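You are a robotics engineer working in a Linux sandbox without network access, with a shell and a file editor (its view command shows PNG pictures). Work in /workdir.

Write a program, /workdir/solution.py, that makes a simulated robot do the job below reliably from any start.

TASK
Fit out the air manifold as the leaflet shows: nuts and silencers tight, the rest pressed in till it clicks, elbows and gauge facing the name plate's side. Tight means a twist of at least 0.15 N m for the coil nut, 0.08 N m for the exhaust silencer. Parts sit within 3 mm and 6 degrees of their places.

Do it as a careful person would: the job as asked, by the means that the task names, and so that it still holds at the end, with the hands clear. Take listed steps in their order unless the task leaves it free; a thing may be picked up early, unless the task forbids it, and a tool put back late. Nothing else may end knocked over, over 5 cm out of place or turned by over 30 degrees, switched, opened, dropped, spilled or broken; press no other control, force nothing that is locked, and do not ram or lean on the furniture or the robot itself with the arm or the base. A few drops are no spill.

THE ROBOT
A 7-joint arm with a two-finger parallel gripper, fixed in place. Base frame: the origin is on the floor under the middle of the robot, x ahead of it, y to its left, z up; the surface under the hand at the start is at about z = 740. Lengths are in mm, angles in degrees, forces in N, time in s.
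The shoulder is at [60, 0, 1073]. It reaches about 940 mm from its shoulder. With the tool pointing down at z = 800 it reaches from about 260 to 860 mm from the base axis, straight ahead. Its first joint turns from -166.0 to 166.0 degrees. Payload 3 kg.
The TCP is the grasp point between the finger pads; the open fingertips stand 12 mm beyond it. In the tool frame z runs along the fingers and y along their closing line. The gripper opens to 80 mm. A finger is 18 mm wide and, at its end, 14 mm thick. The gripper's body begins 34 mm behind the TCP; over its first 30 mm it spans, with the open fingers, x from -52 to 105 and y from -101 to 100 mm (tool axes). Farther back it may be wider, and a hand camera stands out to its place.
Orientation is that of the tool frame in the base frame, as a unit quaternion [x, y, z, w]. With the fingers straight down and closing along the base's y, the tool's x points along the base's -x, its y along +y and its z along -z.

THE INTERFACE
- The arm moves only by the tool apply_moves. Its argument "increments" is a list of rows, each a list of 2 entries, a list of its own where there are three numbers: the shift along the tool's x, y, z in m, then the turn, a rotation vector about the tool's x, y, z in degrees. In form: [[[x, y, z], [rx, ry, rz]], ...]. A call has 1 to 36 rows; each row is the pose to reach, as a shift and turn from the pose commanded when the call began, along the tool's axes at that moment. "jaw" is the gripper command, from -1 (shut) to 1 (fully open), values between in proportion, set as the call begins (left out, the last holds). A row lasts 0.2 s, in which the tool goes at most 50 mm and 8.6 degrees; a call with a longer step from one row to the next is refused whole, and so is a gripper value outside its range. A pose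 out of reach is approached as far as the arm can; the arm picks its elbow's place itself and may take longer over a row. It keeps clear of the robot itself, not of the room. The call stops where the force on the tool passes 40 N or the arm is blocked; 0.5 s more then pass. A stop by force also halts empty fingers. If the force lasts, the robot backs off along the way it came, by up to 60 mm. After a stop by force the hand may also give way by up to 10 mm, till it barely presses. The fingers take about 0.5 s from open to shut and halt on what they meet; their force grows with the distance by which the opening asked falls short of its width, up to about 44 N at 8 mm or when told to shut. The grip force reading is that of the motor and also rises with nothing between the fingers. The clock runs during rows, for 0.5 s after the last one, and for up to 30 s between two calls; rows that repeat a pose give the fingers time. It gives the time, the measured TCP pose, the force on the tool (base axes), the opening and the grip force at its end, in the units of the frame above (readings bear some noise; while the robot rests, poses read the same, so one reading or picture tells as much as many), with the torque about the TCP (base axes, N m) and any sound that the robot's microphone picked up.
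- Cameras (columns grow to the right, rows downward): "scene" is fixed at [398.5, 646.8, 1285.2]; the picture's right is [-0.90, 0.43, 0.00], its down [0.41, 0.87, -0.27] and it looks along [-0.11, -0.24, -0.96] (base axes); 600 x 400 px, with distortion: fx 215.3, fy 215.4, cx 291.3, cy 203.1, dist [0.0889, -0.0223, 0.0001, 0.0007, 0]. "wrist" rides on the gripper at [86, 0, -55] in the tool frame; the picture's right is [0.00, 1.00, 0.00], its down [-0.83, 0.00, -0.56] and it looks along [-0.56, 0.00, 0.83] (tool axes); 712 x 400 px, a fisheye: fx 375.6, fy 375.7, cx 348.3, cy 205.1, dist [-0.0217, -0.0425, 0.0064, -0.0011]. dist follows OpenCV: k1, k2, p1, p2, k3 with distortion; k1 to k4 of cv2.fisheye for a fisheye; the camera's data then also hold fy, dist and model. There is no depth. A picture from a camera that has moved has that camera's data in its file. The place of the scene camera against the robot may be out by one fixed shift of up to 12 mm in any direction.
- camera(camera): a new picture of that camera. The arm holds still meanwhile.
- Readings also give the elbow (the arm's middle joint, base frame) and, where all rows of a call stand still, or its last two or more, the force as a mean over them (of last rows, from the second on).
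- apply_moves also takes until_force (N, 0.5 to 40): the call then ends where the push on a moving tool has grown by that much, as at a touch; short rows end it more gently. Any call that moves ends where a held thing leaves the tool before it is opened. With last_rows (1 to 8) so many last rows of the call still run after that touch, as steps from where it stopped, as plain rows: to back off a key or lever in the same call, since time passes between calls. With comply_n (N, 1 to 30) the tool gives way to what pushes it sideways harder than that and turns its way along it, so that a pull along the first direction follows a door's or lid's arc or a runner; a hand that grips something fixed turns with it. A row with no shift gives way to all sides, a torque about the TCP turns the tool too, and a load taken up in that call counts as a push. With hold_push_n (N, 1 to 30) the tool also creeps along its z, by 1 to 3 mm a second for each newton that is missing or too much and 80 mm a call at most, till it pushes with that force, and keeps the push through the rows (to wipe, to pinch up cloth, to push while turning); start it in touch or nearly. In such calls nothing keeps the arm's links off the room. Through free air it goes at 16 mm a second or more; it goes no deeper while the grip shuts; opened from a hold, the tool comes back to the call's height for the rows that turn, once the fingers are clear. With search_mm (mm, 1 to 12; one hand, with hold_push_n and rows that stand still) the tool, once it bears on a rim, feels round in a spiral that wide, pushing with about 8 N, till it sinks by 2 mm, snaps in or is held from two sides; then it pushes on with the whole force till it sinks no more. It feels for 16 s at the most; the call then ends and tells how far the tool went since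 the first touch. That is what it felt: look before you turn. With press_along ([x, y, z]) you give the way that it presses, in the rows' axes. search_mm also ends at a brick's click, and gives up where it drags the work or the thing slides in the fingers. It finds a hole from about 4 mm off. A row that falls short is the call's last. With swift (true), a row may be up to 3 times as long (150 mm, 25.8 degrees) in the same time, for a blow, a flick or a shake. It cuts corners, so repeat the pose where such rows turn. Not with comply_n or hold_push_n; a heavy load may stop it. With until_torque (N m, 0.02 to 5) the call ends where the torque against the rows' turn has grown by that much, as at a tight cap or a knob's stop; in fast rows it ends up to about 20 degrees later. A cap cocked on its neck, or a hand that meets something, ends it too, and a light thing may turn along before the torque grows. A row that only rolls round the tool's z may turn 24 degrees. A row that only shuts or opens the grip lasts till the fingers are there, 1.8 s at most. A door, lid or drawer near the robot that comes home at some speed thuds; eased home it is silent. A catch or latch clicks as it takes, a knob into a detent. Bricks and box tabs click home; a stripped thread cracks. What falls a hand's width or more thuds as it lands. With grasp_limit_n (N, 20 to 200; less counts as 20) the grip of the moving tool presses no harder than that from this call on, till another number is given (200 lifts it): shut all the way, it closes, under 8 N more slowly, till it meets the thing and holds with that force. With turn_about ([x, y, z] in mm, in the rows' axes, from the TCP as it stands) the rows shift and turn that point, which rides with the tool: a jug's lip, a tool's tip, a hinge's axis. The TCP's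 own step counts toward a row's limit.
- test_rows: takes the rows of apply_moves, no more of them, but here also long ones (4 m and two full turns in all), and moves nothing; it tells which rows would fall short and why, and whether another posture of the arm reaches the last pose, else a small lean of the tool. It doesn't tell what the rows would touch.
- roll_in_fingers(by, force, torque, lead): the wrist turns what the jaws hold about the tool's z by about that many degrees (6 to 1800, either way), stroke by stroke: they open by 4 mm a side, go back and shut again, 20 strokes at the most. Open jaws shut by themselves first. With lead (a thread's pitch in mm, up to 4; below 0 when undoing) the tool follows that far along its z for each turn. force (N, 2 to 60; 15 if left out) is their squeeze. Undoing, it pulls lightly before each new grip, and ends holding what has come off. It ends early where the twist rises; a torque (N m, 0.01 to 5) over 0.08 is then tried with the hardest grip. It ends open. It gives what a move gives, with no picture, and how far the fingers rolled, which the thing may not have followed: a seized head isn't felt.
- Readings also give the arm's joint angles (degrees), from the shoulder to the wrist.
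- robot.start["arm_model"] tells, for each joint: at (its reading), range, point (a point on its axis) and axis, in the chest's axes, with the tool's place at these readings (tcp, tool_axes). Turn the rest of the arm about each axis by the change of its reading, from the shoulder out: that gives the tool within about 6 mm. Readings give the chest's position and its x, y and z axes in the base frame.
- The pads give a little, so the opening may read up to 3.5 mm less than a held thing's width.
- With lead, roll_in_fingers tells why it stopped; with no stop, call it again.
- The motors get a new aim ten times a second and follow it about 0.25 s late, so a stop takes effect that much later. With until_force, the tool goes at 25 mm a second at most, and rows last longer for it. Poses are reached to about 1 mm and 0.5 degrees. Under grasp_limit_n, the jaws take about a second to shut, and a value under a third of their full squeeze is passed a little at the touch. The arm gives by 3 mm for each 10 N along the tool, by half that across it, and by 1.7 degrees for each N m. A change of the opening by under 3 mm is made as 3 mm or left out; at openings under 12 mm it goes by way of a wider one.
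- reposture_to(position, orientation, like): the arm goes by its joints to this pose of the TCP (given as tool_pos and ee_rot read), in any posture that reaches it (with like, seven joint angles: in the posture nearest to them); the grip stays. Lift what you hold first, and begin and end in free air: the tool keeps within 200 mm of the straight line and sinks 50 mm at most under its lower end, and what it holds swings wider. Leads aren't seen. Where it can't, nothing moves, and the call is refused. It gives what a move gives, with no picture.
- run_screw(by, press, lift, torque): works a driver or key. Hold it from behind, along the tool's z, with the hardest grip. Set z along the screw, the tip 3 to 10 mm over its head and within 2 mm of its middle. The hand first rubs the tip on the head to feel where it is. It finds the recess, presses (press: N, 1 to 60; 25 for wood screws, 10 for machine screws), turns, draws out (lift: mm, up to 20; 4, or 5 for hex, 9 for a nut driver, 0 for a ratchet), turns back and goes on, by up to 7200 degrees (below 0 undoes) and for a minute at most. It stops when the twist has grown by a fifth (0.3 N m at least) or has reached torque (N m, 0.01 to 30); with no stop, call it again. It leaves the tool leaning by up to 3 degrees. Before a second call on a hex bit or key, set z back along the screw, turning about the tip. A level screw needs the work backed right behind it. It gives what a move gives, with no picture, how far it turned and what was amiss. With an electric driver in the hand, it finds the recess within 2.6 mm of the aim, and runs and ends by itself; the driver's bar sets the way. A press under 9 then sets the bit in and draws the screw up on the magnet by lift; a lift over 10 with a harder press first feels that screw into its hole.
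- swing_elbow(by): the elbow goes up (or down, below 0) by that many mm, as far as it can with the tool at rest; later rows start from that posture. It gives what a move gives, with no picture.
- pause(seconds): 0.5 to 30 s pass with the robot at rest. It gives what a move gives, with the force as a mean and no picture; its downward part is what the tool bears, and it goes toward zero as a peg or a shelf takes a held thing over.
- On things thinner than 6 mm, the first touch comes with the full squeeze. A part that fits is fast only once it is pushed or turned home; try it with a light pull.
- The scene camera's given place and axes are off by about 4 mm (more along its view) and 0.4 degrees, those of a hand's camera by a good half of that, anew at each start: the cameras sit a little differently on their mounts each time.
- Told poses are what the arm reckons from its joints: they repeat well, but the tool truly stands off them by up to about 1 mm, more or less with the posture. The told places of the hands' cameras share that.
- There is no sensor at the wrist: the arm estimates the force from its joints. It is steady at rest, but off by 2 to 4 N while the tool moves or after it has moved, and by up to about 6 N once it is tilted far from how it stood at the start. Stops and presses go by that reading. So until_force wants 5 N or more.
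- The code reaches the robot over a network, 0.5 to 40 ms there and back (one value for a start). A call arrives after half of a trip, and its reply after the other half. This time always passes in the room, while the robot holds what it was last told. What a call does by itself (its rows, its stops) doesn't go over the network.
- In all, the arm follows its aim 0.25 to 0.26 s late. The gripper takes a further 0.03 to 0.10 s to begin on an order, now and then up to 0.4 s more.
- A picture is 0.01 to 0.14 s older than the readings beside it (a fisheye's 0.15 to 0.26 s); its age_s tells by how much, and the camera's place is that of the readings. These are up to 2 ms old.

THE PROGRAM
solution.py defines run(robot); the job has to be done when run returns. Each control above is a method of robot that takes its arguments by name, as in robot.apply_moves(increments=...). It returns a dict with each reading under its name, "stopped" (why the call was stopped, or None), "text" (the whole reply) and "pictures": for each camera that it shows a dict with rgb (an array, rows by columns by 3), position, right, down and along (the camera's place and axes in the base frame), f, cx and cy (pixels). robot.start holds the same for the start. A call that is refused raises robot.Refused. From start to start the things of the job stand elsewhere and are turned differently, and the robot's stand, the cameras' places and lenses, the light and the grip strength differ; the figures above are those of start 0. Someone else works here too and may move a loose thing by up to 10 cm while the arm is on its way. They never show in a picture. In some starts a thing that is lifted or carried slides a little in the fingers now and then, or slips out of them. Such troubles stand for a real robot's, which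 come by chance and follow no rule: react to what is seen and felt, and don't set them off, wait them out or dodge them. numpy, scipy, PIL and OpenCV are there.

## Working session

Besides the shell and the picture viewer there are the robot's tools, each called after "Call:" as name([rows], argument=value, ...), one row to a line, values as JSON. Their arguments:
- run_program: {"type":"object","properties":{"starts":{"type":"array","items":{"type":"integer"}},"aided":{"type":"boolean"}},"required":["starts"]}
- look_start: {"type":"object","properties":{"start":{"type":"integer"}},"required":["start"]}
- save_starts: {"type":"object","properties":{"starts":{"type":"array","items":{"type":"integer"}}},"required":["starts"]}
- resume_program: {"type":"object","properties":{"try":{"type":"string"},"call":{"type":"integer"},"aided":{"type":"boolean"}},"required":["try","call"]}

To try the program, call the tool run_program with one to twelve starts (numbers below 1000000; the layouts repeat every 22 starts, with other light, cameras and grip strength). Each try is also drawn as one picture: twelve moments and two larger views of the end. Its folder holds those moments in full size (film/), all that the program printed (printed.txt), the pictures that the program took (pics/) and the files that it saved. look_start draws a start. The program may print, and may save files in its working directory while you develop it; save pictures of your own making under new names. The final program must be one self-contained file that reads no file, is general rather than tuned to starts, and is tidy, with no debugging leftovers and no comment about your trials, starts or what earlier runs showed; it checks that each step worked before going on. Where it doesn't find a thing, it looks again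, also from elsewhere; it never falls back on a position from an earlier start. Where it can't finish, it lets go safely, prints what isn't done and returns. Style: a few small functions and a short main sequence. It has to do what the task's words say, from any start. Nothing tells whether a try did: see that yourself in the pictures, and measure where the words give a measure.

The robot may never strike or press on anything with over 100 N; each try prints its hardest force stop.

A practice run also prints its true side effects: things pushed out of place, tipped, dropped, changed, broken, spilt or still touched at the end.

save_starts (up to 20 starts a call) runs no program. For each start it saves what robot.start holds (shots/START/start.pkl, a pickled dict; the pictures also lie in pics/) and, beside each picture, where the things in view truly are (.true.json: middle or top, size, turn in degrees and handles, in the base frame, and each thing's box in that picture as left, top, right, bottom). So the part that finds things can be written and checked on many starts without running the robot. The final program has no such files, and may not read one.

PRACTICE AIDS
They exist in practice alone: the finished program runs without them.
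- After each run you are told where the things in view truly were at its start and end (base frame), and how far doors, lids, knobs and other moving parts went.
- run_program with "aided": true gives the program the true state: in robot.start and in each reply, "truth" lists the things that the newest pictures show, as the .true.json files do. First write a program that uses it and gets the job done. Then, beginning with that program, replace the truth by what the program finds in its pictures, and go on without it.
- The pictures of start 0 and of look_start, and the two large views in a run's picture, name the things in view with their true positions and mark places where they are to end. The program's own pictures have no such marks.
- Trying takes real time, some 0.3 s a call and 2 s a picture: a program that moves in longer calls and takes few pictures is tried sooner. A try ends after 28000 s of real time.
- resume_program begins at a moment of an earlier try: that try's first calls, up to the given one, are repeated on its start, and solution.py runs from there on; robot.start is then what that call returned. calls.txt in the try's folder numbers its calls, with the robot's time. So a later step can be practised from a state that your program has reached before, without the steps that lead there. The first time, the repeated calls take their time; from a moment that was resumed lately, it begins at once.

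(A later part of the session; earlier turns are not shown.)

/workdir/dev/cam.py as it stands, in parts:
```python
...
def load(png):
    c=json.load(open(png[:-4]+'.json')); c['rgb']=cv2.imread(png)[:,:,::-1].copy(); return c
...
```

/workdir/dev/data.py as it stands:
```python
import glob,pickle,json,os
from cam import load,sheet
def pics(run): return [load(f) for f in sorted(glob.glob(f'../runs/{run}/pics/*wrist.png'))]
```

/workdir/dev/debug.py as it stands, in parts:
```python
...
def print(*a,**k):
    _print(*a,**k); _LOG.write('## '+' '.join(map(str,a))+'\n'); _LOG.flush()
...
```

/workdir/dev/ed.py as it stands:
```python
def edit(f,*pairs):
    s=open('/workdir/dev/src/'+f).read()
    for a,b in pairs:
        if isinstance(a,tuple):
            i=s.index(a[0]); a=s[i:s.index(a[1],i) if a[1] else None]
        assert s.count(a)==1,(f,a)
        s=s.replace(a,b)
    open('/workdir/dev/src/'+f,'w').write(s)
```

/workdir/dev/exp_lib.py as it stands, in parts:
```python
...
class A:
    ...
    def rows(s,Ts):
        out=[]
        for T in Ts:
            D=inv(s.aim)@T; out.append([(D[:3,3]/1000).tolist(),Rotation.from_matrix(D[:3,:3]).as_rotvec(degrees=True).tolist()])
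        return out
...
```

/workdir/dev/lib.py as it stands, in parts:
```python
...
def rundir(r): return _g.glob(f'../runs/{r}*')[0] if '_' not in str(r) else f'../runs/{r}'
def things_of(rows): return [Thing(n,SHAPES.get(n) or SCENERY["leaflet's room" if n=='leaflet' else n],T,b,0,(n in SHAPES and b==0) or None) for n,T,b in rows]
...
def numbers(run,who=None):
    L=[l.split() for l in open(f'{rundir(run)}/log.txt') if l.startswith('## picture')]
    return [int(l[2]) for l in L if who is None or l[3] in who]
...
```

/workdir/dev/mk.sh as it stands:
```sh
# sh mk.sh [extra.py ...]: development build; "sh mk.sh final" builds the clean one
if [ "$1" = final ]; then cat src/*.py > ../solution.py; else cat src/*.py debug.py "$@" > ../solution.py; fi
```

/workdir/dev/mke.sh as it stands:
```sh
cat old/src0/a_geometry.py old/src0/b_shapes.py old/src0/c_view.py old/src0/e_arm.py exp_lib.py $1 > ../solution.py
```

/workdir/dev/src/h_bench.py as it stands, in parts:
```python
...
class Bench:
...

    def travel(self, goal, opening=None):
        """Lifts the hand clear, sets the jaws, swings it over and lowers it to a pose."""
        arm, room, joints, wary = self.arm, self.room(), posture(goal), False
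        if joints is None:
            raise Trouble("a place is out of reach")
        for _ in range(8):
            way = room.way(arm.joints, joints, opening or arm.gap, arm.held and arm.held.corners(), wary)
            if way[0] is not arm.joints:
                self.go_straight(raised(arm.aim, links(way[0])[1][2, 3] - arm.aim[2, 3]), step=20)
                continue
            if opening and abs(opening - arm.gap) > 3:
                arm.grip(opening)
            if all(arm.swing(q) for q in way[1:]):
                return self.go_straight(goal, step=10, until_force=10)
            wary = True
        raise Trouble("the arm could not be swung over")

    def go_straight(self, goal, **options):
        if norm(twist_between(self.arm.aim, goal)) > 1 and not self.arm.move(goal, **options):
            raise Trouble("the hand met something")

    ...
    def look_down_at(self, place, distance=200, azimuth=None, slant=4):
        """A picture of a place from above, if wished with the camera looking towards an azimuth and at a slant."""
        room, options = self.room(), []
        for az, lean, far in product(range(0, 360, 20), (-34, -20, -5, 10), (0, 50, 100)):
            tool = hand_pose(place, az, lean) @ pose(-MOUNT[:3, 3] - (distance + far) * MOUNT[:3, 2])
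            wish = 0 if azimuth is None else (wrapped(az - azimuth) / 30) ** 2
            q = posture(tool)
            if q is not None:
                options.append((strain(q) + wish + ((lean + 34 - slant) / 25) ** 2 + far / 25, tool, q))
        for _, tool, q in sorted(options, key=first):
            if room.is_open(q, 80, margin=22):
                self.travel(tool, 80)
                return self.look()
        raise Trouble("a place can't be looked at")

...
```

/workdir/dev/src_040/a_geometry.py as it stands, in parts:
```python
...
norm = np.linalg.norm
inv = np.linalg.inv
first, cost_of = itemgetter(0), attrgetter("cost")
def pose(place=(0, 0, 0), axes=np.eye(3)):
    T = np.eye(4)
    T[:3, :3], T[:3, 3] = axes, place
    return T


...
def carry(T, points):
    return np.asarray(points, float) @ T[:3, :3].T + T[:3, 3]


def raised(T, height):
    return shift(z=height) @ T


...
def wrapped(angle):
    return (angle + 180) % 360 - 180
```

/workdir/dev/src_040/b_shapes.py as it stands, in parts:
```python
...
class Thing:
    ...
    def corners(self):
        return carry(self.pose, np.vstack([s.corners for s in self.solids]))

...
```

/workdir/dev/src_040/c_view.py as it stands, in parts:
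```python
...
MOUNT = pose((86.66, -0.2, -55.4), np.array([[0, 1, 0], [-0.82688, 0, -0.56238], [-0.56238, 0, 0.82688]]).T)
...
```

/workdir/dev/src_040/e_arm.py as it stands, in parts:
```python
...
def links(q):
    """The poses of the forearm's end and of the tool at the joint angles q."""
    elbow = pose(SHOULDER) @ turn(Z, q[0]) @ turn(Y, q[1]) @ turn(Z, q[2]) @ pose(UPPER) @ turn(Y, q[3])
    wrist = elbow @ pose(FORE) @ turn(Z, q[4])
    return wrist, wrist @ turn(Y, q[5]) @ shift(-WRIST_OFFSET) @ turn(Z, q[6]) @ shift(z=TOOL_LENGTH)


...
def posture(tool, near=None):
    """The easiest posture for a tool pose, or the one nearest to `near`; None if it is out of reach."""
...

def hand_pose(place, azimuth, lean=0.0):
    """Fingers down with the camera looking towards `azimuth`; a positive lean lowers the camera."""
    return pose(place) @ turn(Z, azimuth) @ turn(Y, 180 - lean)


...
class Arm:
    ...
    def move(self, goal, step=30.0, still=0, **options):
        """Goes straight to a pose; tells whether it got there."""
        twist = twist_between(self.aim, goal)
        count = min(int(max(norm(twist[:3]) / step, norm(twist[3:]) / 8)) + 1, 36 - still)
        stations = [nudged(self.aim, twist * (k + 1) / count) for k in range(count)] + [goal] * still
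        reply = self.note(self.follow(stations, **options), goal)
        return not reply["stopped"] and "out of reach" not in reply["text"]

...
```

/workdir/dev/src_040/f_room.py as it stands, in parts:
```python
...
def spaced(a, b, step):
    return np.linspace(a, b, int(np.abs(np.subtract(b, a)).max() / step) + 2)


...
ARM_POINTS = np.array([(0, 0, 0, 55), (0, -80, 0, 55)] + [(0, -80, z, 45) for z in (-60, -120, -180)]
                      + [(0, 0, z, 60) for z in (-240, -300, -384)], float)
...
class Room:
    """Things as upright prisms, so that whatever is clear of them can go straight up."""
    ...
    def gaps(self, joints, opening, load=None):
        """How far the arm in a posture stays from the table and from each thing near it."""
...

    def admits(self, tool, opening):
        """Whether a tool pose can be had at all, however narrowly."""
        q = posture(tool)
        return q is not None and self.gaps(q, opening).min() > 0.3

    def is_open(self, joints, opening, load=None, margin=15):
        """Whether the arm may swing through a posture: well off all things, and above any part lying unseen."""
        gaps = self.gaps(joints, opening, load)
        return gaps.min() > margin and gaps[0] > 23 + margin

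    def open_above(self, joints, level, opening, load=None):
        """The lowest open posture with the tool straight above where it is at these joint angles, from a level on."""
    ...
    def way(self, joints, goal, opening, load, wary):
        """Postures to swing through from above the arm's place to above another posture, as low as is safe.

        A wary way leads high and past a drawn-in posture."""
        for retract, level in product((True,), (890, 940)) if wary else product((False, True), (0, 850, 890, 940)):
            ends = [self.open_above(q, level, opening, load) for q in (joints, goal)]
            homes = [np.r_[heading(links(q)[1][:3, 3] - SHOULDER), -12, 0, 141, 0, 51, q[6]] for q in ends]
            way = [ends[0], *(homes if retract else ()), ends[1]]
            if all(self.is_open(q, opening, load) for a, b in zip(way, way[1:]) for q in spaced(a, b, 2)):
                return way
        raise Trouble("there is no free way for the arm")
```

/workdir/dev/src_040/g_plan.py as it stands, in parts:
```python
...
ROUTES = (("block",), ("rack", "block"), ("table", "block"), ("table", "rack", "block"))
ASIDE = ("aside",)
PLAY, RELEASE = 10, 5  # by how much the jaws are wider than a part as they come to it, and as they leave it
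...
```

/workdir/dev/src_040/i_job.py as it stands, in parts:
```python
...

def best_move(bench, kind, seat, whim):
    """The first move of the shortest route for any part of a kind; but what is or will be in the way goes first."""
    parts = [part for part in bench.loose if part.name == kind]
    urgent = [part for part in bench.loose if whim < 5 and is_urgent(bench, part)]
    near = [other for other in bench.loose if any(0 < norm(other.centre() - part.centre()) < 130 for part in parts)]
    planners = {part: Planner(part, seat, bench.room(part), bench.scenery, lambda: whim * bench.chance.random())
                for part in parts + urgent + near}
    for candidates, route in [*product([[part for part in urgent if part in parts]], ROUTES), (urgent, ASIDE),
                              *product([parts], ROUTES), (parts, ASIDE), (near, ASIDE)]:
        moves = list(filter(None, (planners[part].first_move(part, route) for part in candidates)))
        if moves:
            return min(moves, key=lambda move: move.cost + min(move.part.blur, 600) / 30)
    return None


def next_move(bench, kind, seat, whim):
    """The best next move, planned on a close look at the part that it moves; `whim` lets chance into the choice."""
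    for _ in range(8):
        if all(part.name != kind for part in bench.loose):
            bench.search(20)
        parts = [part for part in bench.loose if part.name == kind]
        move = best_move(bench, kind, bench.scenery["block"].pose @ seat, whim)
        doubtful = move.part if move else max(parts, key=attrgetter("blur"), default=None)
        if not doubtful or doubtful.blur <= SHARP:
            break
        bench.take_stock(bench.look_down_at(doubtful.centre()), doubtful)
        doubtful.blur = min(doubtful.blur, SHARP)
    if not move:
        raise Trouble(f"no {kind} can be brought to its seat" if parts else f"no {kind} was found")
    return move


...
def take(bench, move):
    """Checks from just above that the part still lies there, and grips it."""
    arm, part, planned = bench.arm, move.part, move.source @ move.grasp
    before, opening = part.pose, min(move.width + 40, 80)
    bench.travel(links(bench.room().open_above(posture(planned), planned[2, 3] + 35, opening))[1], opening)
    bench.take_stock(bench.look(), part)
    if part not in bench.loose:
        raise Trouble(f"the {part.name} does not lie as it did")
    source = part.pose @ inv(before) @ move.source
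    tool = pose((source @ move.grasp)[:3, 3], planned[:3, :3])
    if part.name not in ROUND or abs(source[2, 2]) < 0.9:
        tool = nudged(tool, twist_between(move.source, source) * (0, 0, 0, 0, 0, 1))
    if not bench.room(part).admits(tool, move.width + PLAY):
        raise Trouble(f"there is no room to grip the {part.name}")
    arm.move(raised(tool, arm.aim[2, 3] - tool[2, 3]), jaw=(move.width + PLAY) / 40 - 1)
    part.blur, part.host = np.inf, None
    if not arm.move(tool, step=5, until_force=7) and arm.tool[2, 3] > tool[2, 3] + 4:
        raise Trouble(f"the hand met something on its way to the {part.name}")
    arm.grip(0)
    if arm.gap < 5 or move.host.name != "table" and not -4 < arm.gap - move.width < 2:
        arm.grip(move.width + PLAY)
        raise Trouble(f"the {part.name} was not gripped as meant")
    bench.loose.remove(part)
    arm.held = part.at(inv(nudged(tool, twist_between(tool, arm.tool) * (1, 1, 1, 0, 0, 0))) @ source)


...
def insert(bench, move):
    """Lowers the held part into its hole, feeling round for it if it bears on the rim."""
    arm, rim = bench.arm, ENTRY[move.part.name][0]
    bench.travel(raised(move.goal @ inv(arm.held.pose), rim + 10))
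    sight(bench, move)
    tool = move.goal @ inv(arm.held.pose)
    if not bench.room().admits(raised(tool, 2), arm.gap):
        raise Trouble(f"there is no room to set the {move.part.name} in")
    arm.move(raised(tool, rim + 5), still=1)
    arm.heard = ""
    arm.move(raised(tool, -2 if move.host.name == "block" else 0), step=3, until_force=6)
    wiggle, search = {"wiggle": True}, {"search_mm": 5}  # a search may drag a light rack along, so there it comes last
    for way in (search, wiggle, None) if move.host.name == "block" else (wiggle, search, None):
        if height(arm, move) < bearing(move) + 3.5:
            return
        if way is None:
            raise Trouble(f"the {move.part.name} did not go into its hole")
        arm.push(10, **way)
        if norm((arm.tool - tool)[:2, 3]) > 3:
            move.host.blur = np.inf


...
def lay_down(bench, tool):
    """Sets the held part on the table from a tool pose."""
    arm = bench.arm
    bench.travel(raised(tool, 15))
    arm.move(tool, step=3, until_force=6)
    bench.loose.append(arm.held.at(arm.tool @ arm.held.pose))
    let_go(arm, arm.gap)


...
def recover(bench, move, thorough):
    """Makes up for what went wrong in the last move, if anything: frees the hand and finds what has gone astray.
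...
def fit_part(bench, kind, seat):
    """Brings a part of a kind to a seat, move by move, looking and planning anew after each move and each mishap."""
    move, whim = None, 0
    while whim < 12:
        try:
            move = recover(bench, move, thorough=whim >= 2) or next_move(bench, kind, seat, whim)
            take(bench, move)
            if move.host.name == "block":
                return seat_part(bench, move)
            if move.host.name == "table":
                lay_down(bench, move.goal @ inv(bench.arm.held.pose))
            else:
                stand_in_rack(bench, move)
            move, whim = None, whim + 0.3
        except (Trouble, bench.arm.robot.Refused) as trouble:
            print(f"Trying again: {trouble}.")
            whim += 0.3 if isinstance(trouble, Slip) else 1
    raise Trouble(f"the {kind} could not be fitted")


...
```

View /workdir/runs/041_start164/film.png

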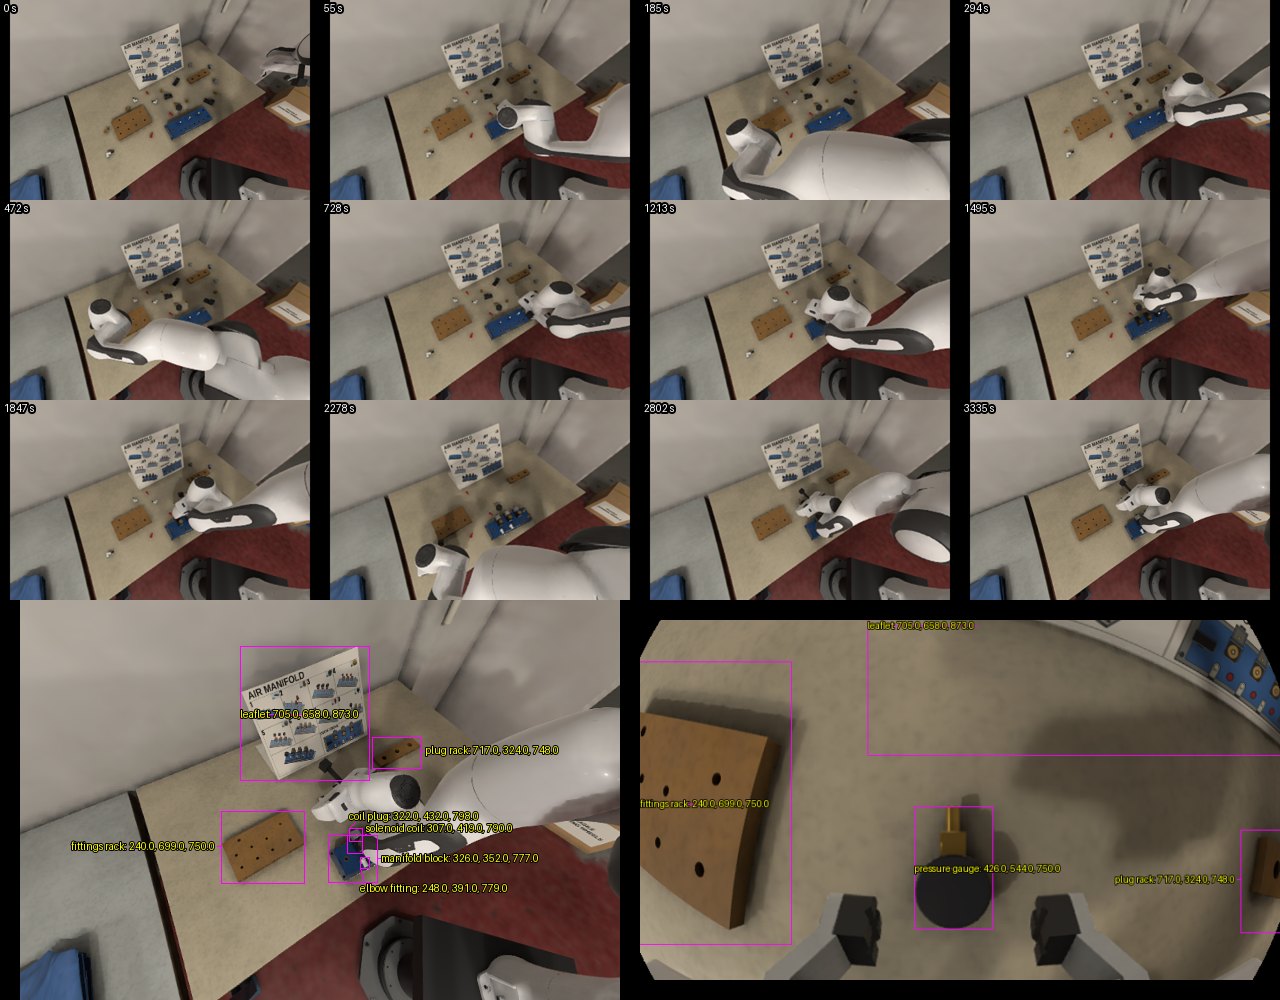

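```bash
cd /workdir/dev && cat > t_w.py <<'E'
from lib import *
run='041_start164'
for n,z in ((992,763.2),(1115,775.8),(1181,775.2),(1225,764)):
    s=pickle.load(open(f'{rundir(run)}/v{n:04d}.pkl','rb'))['state']
    T=s['tool'].copy(); T[2,3]=z; q=posture(T,s['joints']); wrist,tool=links(q)
    print(n,s['joints'],q,posture(T),'wrist',wrist[:3,3])
    th=things_of(s['fitted']); rows=[]
    for t in th:
        P=carry(inv(wrist),t.corners()); d=(norm(P[:,None]-ARM_POINTS[:,:3],axis=2)-ARM_POINTS[:,3]).min(1)
        rows.append((d.min(),t.name,P[d.argmin()]))
    for r in sorted(rows,key=first)[:4]: print('   ',round(r[0],1),r[1],r[2])
    print('   gaps',Room(th).gaps(q,50)[1:].min(), 'down in wrist frame',-wrist[2,:3].round(2)*100)
E
python3 t_w.py; python3 -c "
import cv2
im=cv2.imread('../runs/041_start164/film/10_2802s.png'); print(im.shape); h,w=im.shape[:2]
cv2.imwrite('/tmp/a.png',cv2.resize(im[int(.3*h):int(.8*h),int(.45*w):],None,fx=3,fy=3,interpolation=cv2.INTER_CUBIC))"
```

```text
992 [  56.8   41.2   -4.6  124.9  -14.5  -26.6 -170. ] [  57.3   47.4   -4.7  121.7  -12.9  -29.6 -171. ] [ 81.1  46.5 -21.3 105.1 140.9  12.3  53. ] wrist [329.6 351.3 866.1]
    -6.4 nut [ 7.6  5.4 47.7]
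    3.6 nut [ 19.4 -62.6  52.5]
    5.4 plug [  5.3 -67.8  58.9]
    5.9 coil [ 4.3  5.  60.5]
   gaps -6.456506034241784 down in wrist frame [17. 10. 98.]
1115 [  56.2   41.1   -3.8  125.   -13.8  -26.5 -171. ] [  56.1   45.2   -3.5  122.9  -12.6  -28.5 -172. ] [ 80.5  44.6 -20.6 105.9 139.   11.4  54. ] wrist [328.8 351.2 878.8]
    5.8 nut [10.9  4.6 59.6]
    14.2 nut [ 21.8 -63.6  63.6]
    16.6 plug [  7.7 -68.7  70.2]
    18.0 plug [-12.4 -16.5  70. ]
   gaps 5.808129549885166 down in wrist frame [19.  9. 98.]
1181 [  56.2   41.    -3.5  125.   -12.7  -26.5 -172. ] [  56.3   45.4   -3.4  122.8  -11.5  -28.6 -173. ] [ 81.2  44.9 -21.3 105.8 139.4  11.5  54. ] wrist [326.9 352.8 877.7]
    4.8 nut [10.5  4.3 58.7]
    12.3 nut [ 21.  -66.5  62.5]
    15.0 plug [  7.5 -70.6  69. ]
    17.0 coil [ 7.7  3.1 71.5]
   gaps 4.747224662271947 down in wrist frame [19.  8. 98.]
1225 [  56.7   41.2   -4.4  124.8  -14.4  -26.7 -170.1] [  57.    47.3   -4.5  121.7  -12.9  -29.5 -171. ] [ 80.8  46.3 -21.1 105.  140.8  12.3  53. ] wrist [330.1 351.1 866.8]
    -6.2 nut [ 8.3  5.3 47.8]
    3.8 nut [ 20.  -62.7  52.5]
    5.5 plug [  5.9 -67.9  59. ]
    6.0 coil [ 5.1  4.9 60.6]
   gaps -6.237202629038848 down in wrist frame [17. 10. 98.]
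(400, 640, 3)
```

View /tmp/a.png

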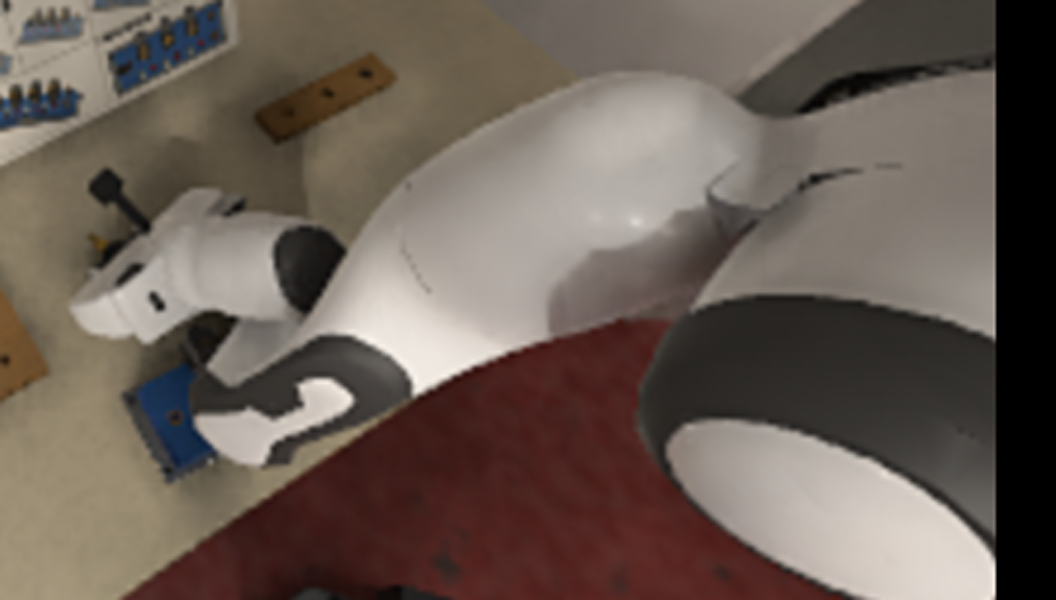

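```bash
cd /workdir/dev && cat > t_br.py <<'E'
from lib import *
tot=Counter()
for d in sorted(_g.glob('../runs/04[01]_*')):
    run=d.split('/')[-1]
    for n in numbers(run,('take','sight')):
        D=pickle.load(open(f'{d}/v{n:04d}.pkl','rb')); s=D['state']; T=s['tool']; q=s['joints']; w=D['who']
        low=raised(T,-42 if w=='take' else -20)
        a,b,c=posture(T),posture(low),posture(low,q); tot[w]+=1
        j1=a is not None and abs(a-q)[3:].max()>45; j2=b is not None and abs(b-c)[3:].max()>45
        tot[w,'travel']+=j1; tot[w,'plan']+=j2
        if (j1 or j2) and run[-3:]!='164':
            up=[posture(raised(low,h),b) for h in (45,90,140)]
            print(run[-3:],n,w,int(j1),int(j2),q.round(),b.round(),[u is not None and int(abs(u-b).max()) for u in up])
print(tot)
E
python3 t_br.py | cut -c1-200 | tail -50
```

```text
Traceback (most recent call last):
  File "/workdir/dev/t_br.py", line 3, in <module>
    for d in sorted(_g.glob('../runs/04[01]_*')):
                    ^^
NameError: name '_g' is not defined
```

```bash
cd /workdir/dev && sed -i '1a import glob as _g' t_br.py && python3 t_br.py | cut -c1-170 | tail -24
```

```text
143 628 take 0 1 [ 78.  31. -24. 128. -49.   6.  89.] [ 94.  43. -29. 129.  16.  -3.  39.] [6, 13, 22]
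148 435 take 0 1 [ 34.   8.  -2. 165.   0.   8. -82.] [ 14.  19.   7. 159. -46.   3. -47.] [25, 46, 42]
148 694 take 0 1 [  79.   24.   -1.  133.   99.    8. -116.] [ 49.  35.  11. 141. -30. -18.  -9.] [8, 25, 50]
148 958 take 0 1 [  27.   21.   14.  140.   86.    2. -106.] [ 13.  31.   9. 146. -36. -15.  -5.] [13, 37, 78]
151 792 take 0 1 [ 52.  31. -38. 136. -32.   3.  86.] [ 58.  42. -34. 135.  21.  -2.  45.] [7, 17, 30]
153 393 take 0 1 [ 39.   7.  -2. 166.   2.   7. -99.] [  55.   19.   -7.  160.   51.    3. -136.] [29, 50, 45]
153 837 take 1 1 [ 65.  27. -52. 147. -60.  -2. 112.] [ 60.  37. -25. 144.  59. -11.  14.] [18, 37, 99]
154 566 take 1 1 [ 65.  34. -55. 148. -24.   2.  98.] [ 65.  46. -42. 143.  38.  -2.  51.] [10, 22, 87]
155 653 take 0 1 [ 38.  35. -11. 120. -53.   6.  78.] [ 57.  44. -22. 122.   8.  -4.  31.] [6, 12, 19]
159 1003 take 0 1 [ 85.  27.  -8. 133. -58.   2.  72.] [101.  35. -11. 135.  22.  -8.   7.] [6, 16, 23]
160 574 take 0 1 [-102.  -42.  120.  143.   20.   30.  100.] [ -18.   28.   24.  136.  -65.   46. -201.] [12, 43, False]
160 617 take 1 1 [-68. -33. 122. 151. -21.   7. 105.] [113.  46. -46. 147.  33.   3.  66.] [10, 24, False]
161 552 take 1 1 [ 29.  35. -55. 143. -54.  -4. 111.] [ 24.  43. -31. 139.  57. -10.  19.] [13, 27, 43]
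161 957 take 0 1 [ 75.  26. -18. 160.  44. -27.  17.] [  57.   24.  -20.  144. -129.   15. -191.] [14, 53, 231]
Counter({'take': 827, 'sight': 659, ('take', 'plan'): np.int64(26), ('take', 'travel'): np.int64(4), ('sight', 'travel'): np.int64(0), ('sight', 'plan'): np.int64(0)})
```

```bash
cd /workdir/dev && cp -r src src_041 && python3 - <<'E'
from ed import edit
edit('e_arm.py',('''def hand_pose(''','''def posture_above(tool, rise):
    """The posture from which a straight way down ends in the easiest one for a tool pose."""
    return posture(raised(tool, rise), posture(tool))


def hand_pose('''))
edit('f_room.py',
('''    def admits(self, tool, opening):
        """Whether a tool pose can be had at all, however narrowly."""
        q = posture(tool)
''','''    def admits(self, tool, opening, joints):
        """Whether a tool pose can be had at all, however narrowly, by an arm that comes from these joint angles."""
        q = posture(tool, joints)
'''),
('''            if all(self.is_open(q, opening, load) for a, b in zip(way, way[1:]) for q in spaced(a, b, 2)):
''','''            stations = (q for a, b in zip(way, way[1:]) for q in spaced(a, b, 2))
            if self.admits(links(goal)[1], opening, ends[1]) and all(self.is_open(q, opening, load) for q in stations):
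'''))
edit('h_bench.py',
('''    def travel(self, goal, opening=None):
        """Lifts the hand clear, sets the jaws, swings it over and lowers it to a pose."""
        arm, room, joints, wary = self.arm, self.room(), posture(goal), False
''','''    def travel(self, joints, opening=None):
        """Lifts the hand clear, sets the jaws, swings it over and lowers it into a posture."""
        arm, room, wary = self.arm, self.room(), False
'''),
('self.go_straight(goal, step=10, until_force=10)','self.go_straight(links(joints)[1], step=10, until_force=10)'),
('''            tool = hand_pose(place, az, lean) @ pose(-MOUNT[:3, 3] - (distance + far) * MOUNT[:3, 2])
            wish = 0 if azimuth is None else (wrapped(az - azimuth) / 30) ** 2
            q = posture(tool)
''','''            q = posture(hand_pose(place, az, lean) @ pose(-MOUNT[:3, 3] - (distance + far) * MOUNT[:3, 2]))
            wish = 0 if azimuth is None else (wrapped(az - azimuth) / 30) ** 2
'''),
('far / 25, tool, q))','far / 25, q))'),
('for _, tool, q in sorted(options','for _, q in sorted(options'),
('self.travel(tool, 80)','self.travel(q, 80)'))
edit('i_job.py',
('bench.travel(links(bench.room().open_above(posture(planned), planned[2, 3] + 35, opening))[1], opening)','bench.travel(bench.room().open_above(posture(planned), planned[2, 3] + 35, opening), opening)'),
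('admits(tool, move.width + PLAY)','admits(tool, move.width + PLAY, arm.joints)'),
('bench.travel(raised(move.goal @ inv(arm.held.pose), rim + 10))','bench.travel(posture_above(move.goal @ inv(arm.held.pose), rim + 10))'),
('admits(raised(tool, 2), arm.gap)','admits(raised(tool, 2), arm.gap, arm.joints)'),
('bench.travel(raised(tool, 15))','bench.travel(posture_above(tool, 15))'),
('''def best_move(bench, kind, seat, whim):
    """The first move of the shortest route for any part of a kind; but what is or will be in the way goes first."""
''','''def best_move(bench, kind, seat, whim, stuck):
    """The first move of the shortest route for any part of a kind; but what is or will be in the way goes first.

    When the work is stuck, a part is laid elsewhere, for a fresh try from there."""
'''),
('''    for candidates, route in [*product([[part for part in urgent if part in parts]], ROUTES), (urgent, ASIDE),
                              *product([parts], ROUTES), (parts, ASIDE), (near, ASIDE)]:
''','''    for candidates, route in [(parts if stuck else [], ASIDE),
                              *product([[part for part in urgent if part in parts]], ROUTES), (urgent, ASIDE),
                              *product([parts], ROUTES), (parts, ASIDE), (near, ASIDE)]:
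'''),
('def next_move(bench, kind, seat, whim):','def next_move(bench, kind, seat, whim, stuck):'),
('@ seat, whim)\n        doubtful','@ seat, whim, stuck)\n        doubtful'),
('''    move, whim = None, 0
''','''    move, whim, mishaps = None, 0, 0
'''),
('''next_move(bench, kind, seat, whim)
''','''next_move(bench, kind, seat, whim, stuck=mishaps % 4 == 3)
'''),
('move, whim = None, whim + 0.3','move, whim, mishaps = None, whim + 0.3, 0'),
('''            whim += 0.3 if isinstance(trouble, Slip) else 1
''','''            whim, mishaps = (whim + 0.3, mishaps) if isinstance(trouble, Slip) else (whim + 1, mishaps + 1)
'''))
E
awk 'length>120' src/*.py; grep -n "travel(\|admits(" src/*.py | cut -c1-150; cat t_plan.py res.sh x_resume.py
```

```text
            move = recover(bench, move, thorough=whim >= 2) or next_move(bench, kind, seat, whim, stuck=mishaps % 4 == 3)
src/f_room.py:65:    def admits(self, tool, opening, joints):
src/f_room.py:93:            if self.admits(links(goal)[1], opening, ends[1]) and all(self.is_open(q, opening, load) for q in stations):
src/h_bench.py:76:    def travel(self, joints, opening=None):
src/h_bench.py:110:                self.travel(q, 80)
src/i_job.py:76:    bench.travel(bench.room().open_above(posture(planned), planned[2, 3] + 35, opening), opening)
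src/i_job.py:84:    if not bench.room(part).admits(tool, move.width + PLAY, arm.joints):
src/i_job.py:130:    bench.travel(posture_above(move.goal @ inv(arm.held.pose), rim + 10))
src/i_job.py:133:    if not bench.room().admits(raised(tool, 2), arm.gap, arm.joints):
src/i_job.py:214:    bench.travel(posture_above(tool, 15))
from lib import *
def scene(l):
    run={12:'015_start56'}.get(l, f'015_start{44+l}' if l<11 else f'014_start{22+l}')
    st=pickle.load(open(f'../runs/{run}/'+('survey.pkl' if l in(8,) else 'final.pkl'),'rb'))
    b=Bench(None); b.scenery={t.name:t for t in things_of(st['scenery'])}; L=things_of(st['loose'])
    for k,n in COUNTS.items(): b.loose+=sorted([p for p in L if p.name==k],key=lambda p:p.blur)[:n]
    for p in b.loose: p.blur=min(p.blur,250)
    b.search=lambda *a:None
    return b,st
lean=lambda T:round(np.degrees(np.arcsin(-T[2,0])))
def simulate(l,verbose=False):
    b,st=scene(l); out=[]; t0=time.process_time(); tool,q=st['tool'],st['joints']; worst=0; n=0
    for kind,seat in STEPS:
        txt=kind[:3]+':'
        for k in range(8):
            t1=time.process_time()
            try: m=next_move(b,kind,seat,0)
            except Trouble as e: txt+='FAIL'; break
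            worst=max(worst,time.process_time()-t1); n+=1
            if m.part.name!=kind: txt+='<'+m.part.name+'>'
            S,G=m.source@m.grasp,m.goal@m.grasp
            txt+=f'{m.host.name[0]}({m.cost:.0f})' if m.cost>9 or verbose else m.host.name[0]
            if verbose: print(kind,m.part.centre(),m.host.name,m.goal[:3,3],lean(S),lean(G),m.width,round(m.cost,1))
            try:
                room=b.room(); A=room.open_above(posture(S),S[2,3]+35,m.width+40)
                w=room.way(q,A,m.width+40,None,False); txt+='*'*(len(w)>2)
                b.loose.remove(m.part); load=m.part.at(inv(m.grasp)).corners()
                w=b.room().way(posture(S),posture(raised(G,20)),m.width,load,0); txt+='*'*(len(w)>2)
            except Trouble as e:
                txt+='[noway]'
                if m.part in b.loose: b.loose.remove(m.part)
            tool,q=G,posture(G)
            if m.host.name=='block': b.fitted.append(m.part.at(m.goal)); break
            g=m.goal if m.host.name!='table' else raised(m.goal,740-m.part.at(m.goal).corners()[:,2].min())
            b.loose.append(replace(m.part,pose=g,blur=0 if m.host.name!='table' else 200))
        out.append(txt)
    print(l,' '.join(out),f'moves {n} cpu {time.process_time()-t0:.0f} worst {worst:.0f}',flush=True)
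if __name__=='__main__':
    for l in sys.argv[1:]: simulate(int(l),len(sys.argv)==2)
# sh res.sh RUN PICTURE : a build that carries on from that picture (resume at call PICTURE-1)
cat > /tmp/x_go.py <<F


def run(robot):
    bench=restore(robot,'$1',$2)
    try:
        for kind, seat in STEPS[len(bench.fitted):${3:-99}]:
            fit_part(bench, kind, seat)
        if len(bench.fitted)==len(STEPS): check_dial(bench)
        print("The manifold is fitted out.")
    except (Trouble, robot.Refused) as trouble:
        print(f"Stopped: {trouble}.")
    finally:
        _pk.dump(_dump(bench),open('final.pkl','wb')); print('end t',_S['t'],'cpu',round(_time.process_time()),'calls',_S['calls'])
    withdraw(bench)
F
sh mk.sh x_restore.py /tmp/x_go.pycat: x_resume.py: No such file or directory
```

```bash
cd /workdir/dev && python3 - <<'E'
from ed import edit
edit('i_job.py',('''            move = recover(bench, move, thorough=whim >= 2) or next_move(bench, kind, seat, whim, stuck=mishaps % 4 == 3)
''','''            move = (recover(bench, move, thorough=whim >= 2)
                    or next_move(bench, kind, seat, whim, stuck=mishaps % 4 == 3))
'''))
s=open('t_plan.py').read().replace('seat,0)','seat,0,False)').replace('posture(raised(G,20))','posture_above(G,20)'); open('t_plan.py','w').write(s)
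E
cat x_restore.py; sh res.sh 041_start164 987; (python3 t_plan.py 0 1 2 3 4 5 6 7 8 9 10 11 12 13 14 15 16 17 18 19 20 21 > /tmp/p1 2>&1 &) 
```

```text
def restore(robot,run,n):
    st=_pk.load(open(f'/workdir/runs/{run}/v{n:04d}.pkl','rb'))['state']
    th=lambda rows:[Thing(n,SHAPES.get(n) or SCENERY["leaflet's room" if n=='leaflet' else n],T,b) for n,T,b in rows]
    _S['calls']=n-1
    bench=Bench(Arm(robot))
    bench.scenery={t.name:t for t in th(st['scenery'])}; bench.fitted=th(st['fitted']); bench.loose=th(st['loose'])
    for t in bench.fitted+bench.loose:
        if t.blur==0 or t in bench.fitted: t.host=min((bench.scenery[n] for n in SLABS),key=lambda h:norm(h.pose[:3,3]-t.pose[:3,3])) if t in bench.loose else bench.scenery['block']
    bench.arm.held=(th(st['held'])+[None])[0]
    bench.fix,bench.tint,bench.spots,bench.doubt=st['fix'],st['tint'],st['spots'],st['doubt']
    return bench
```

Call:
resume_program(try="041_start164", call=986)

```text
start 164: the program ran to its end; ended at 2832 s after 48 calls; force stops 0; side effects: none; picture: runs/042_start164/film.png
truly, at the start (base frame, mm): manifold block middle [326.0, 353.0, 777.0], turned -50.0 degrees; solenoid coil middle [481.0, 514.0, 756.0], turned -146.0 degrees; solenoid coil middle [618.0, 480.0, 756.0], turned 67.0 degrees; solenoid coil middle [509.0, 239.0, 756.0], turned -18.0 degrees; coil nut middle [519.0, 572.0, 746.0], turned 2.0 degrees; coil plug middle [697.0, 196.0, 753.0], turned 13.0 degrees; elbow fitting middle [402.0, 735.0, 747.0], turned -49.0 degrees; blanking cap middle [192.0, 558.0, 747.0], turned -7.0 degrees; coil nut middle [600.0, 194.0, 746.0], turned -126.0 degrees; coil plug middle [833.0, 243.0, 753.0], turned 91.0 degrees; elbow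 fitting middle [42.0, 752.0, 747.0], turned -156.0 degrees; blanking cap middle [355.0, 470.0, 747.0], turned -114.0 degrees; coil nut middle [479.0, 381.0, 746.0], turned -166.0 degrees; coil plug middle [826.0, 399.0, 753.0], turned 36.0 degrees; elbow fitting middle [422.0, 599.0, 747.0], turned -6.0 degrees; blanking cap middle [474.0, 666.0, 747.0], turned -128.0 degrees
truly, at the end (base frame, mm): manifold block middle [326.0, 352.0, 777.0], turned -50.0 degrees; solenoid coil middle [348.0, 370.0, 790.0], turned -50.0 degrees; solenoid coil middle [307.0, 419.0, 790.0], turned -50.0 degrees; solenoid coil middle [389.0, 321.0, 790.0], turned -50.0 degrees; coil nut middle [295.0, 410.0, 812.0], turned 84.0 degrees; coil plug middle [363.0, 383.0, 798.0], turned -51.0 degrees; elbow fitting middle [248.0, 391.0, 779.0], turned -50.0 degrees; blanking cap middle [316.0, 323.0, 775.0], turned -40.0 degrees; coil nut middle [336.0, 361.0, 812.0], turned -4.0 degrees; coil plug middle [322.0, 432.0, 798.0], turned -50.0 degrees; elbow fitting middle [330.0, 293.0, 779.0], turned -50.0 degrees; blanking cap middle [275.0, 372.0, 775.0], turned -36.0 degrees; coil nut middle [377.0, 312.0, 812.0], turned 158.0 degrees; coil plug middle [404.0, 334.0, 797.0], turned -50.0 degrees; elbow fitting middle [289.0, 342.0, 779.0], turned -50.0 degrees; blanking cap middle [357.0, 274.0, 775.0], turned -38.0 degrees
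The manifold is fitted out.
end t 2830.8 cpu 33 calls 1034
```

```bash
cd /workdir/dev; grep "^## MOVE\|Trying\|leant" ../runs/042_start164/log.txt | cut -c1-140; pgrep -af t_plan; cat /tmp/p1 | cut -c1-330; awk 'length>120' src/*.py
```

```text
## MOVE gauge [426.1 543.9 750.1] -> rack [314.6 668.3 760.1] w 40.5 lean -40 50 cost 12.7 cpu 22
## MOVE gauge [314.2 668.4 779.8] -> block [250.3 442.  773.4] w 20 lean 0 0 cost 0.4 cpu 28
0 sil:trb sil:t(10)trb coi:b coi:b coi:b nut:b nut:b nut:b plu:p(13)b plu:p(16)b plu:t(11)p(12)b elb:r(13)b elb:r(13)b elb:t(14)r(12)b cap:r(9)b cap:r(9)b cap:rb gau:rb moves 35 cpu 160 worst 28
1 sil:trb sil:t(10)rb coi:b coi:b coi:b nut:b nut:b nut:b plu:p(13)b plu:p(18)b plu:tp(12)b elb:r(11)b elb:r(12)b elb:t(10)r(11)b cap:rb cap:rb cap:trb gau:r(9)b moves 35 cpu 140 worst 24
2 sil:rb sil:trb coi:b coi:b coi:b nut:b nut:b nut:b plu:p(12)b plu:p(16)b plu:t*p(16)b elb:r(11)b elb:r(13)b elb:t(10)r(11)b cap:rb cap:rb cap:trb gau:t(11)rb moves 35 cpu 168 worst 31
3 sil:rb sil:rb coi:b coi:b coi:b nut:b nut:b nut:b plu:p(12)b plu:p(18)b plu:t(11)p(13)b elb:r(11)b elb:r(13)b elb:t(11)r(11)b cap:r(9)b cap:trb cap:trb gau:tt(11)rb moves 36 cpu 149 worst 24
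4 sil:rb sil:trb coi:b coi:b coi:b nut:b nut:b nut:b plu:p(11)b plu:p(11)b plu:p(11)b elb:t(12)r(11)b elb:t(11)r(11)b elb:t(17)r(12)b cap:rb cap:r(10)b cap:tr(10)b gau:r(9)b moves 35 cpu 127 worst 14
5 sil:trb sil:tr(10)b coi:b coi:b coi:b nut:b nut:b nut:b plu:p(12)b plu:p(12)b plu:p(16)b elb:t(11)r(12)b elb:t(11)r(12)b elb:t(15)r(12)b cap:r(9)b cap:r(11)b cap:t(11)r(10)b gau:r(9)b moves 36 cpu 164 worst 24
6 sil:trb sil:trb coi:b coi:b coi:b nut:b nut:b nut:t*b plu:p(14)b plu:p(17)b plu:p(16)b elb:r(20)b elb:t(10)r(12)b elb:t(11)r(13)b cap:r(10)b cap:r(10)b cap:tr(9)b gau:rb moves 36 cpu 194 worst 40
7 sil:trb sil:t(10)rb coi:b coi:b coi:b nut:b nut:b nut:b(10) plu:p(12)b plu:p(13)b plu:p(12)b elb:t(11)r(12)b elb:t(12)r(12)b elb:t(10)r(12)b cap:rb cap:r(9)b cap:r(10)b gau:t(11)rb moves 36 cpu 233 worst 54
8 sil:rb sil:t(10)rb coi:b coi:b coi:b nut:b nut:b nut:b plu:p(14)b plu:p(15)b plu:p(15)b elb:r(11)b elb:r(13)b elb:t(13)r(11)b cap:r(10)b cap:tr(15)b cap:tr(9)b gau:r(9)b moves 34 cpu 185 worst 30
9 sil:t(9)rb sil:t(10)rb coi:b coi:b coi:b nut:b nut:b nut:b plu:p(12)b plu:p(12)b plu:p(13)b elb:r(12)b elb:r(12)b elb:t(11)r(12)b cap:rb cap:rb cap:tr(9)b gau:r(10)b moves 34 cpu 135 worst 19
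10 sil:trb sil:t(9)rb coi:b coi:b coi:b nut:b nut:b nut:b plu:p(12)b plu:p(13)b plu:tp(14)b elb:r(12)b elb:r(12)b elb:t(11)r(12)b cap:rb cap:rb cap:tr(14)b gau:t(11)r(13)b moves 36 cpu 149 worst 18
11 sil:<nut>t(9)<elbow>t(10)trb sil:t(10)rb coi:b coi:b coi:b nut:b nut:b nut:b plu:p(12)b plu:p(13)b plu:t(13)p(12)b elb:r(12)b elb:r(11)b elb:t(11)r(11)b cap:rb cap:rb cap:r(9)b gau:t(12)r(9)b moves 37 cpu 225 worst 50
12 sil:rb sil:t(10)rb coi:b coi:b coi:b nut:b nut:b nut:b plu:p(11)b plu:p(15)b plu:p(12)b elb:r(12)b elb:t(13)r(12)b elb:t(10)r(11)b cap:rb cap:r(12)b cap:t(10)rb gau:rb moves 34 cpu 222 worst 36
13 sil:<gauge>trb sil:tr(10)b coi:b coi:b coi:b nut:b nut:b nut:b plu:p(14)b plu:tp(16)b plu:t(14)p(11)b elb:r(11)b elb:r(11)b elb:t(11)r(11)b cap:rb cap:rb cap:tr(9)b gau:r(9)b moves 36 cpu 164 worst 45
14 sil:rb sil:rb coi:b coi:b coi:b nut:b nut:b nut:b plu:p(12)b plu:t(10)p(12)b plu:t(12)p(12)b elb:r(11)b elb:t(11)r(12)b elb:t(12)r(12)b cap:r(9)b cap:rb cap:t(12)r(9)b gau:rb moves 35 cpu 149 worst 38
15 sil:<cap>trb sil:trb coi:b coi:b coi:b nut:b nut:b nut:t(11)b plu:p(11)b plu:p(12)b plu:t(9)p(11)b elb:r(11)b elb:t(11)r(12)b elb:t(12)r(11)b cap:rb cap:rb cap:trb gau:r(9)b moves 37 cpu 372 worst 84
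16 sil:rb sil:rb coi:b coi:b coi:b nut:b nut:b nut:b plu:p(12)b plu:p(15)b plu:t(12)p(14)b elb:r(11)b elb:r(11)b elb:t(15)r(11)b cap:rb cap:r(10)b cap:tr(9)b gau:t(9)r(9)b moves 34 cpu 235 worst 73
17 sil:rb sil:trb coi:b coi:b coi:b nut:b nut:b nut:b plu:p(12)b plu:p(12)b plu:tp(11)b elb:r(11)b elb:r(12)b elb:t(11)t(11)r(11)b cap:r(10)b cap:tr(12)b cap:t(10)rb gau:t(9)r(9)b moves 37 cpu 269 worst 87
```

```bash
cd /workdir/dev && cp -r src src_043 && sh mk.sh && python3 -c "import ast;ast.parse(open('../solution.py').read())" && tail -3 ../solution.py | cut -c1-80
```

```text
        return r
_ainit=Arm.__init__
Arm.__init__=lambda self,robot:_ainit(self,_Spy(robot))
```

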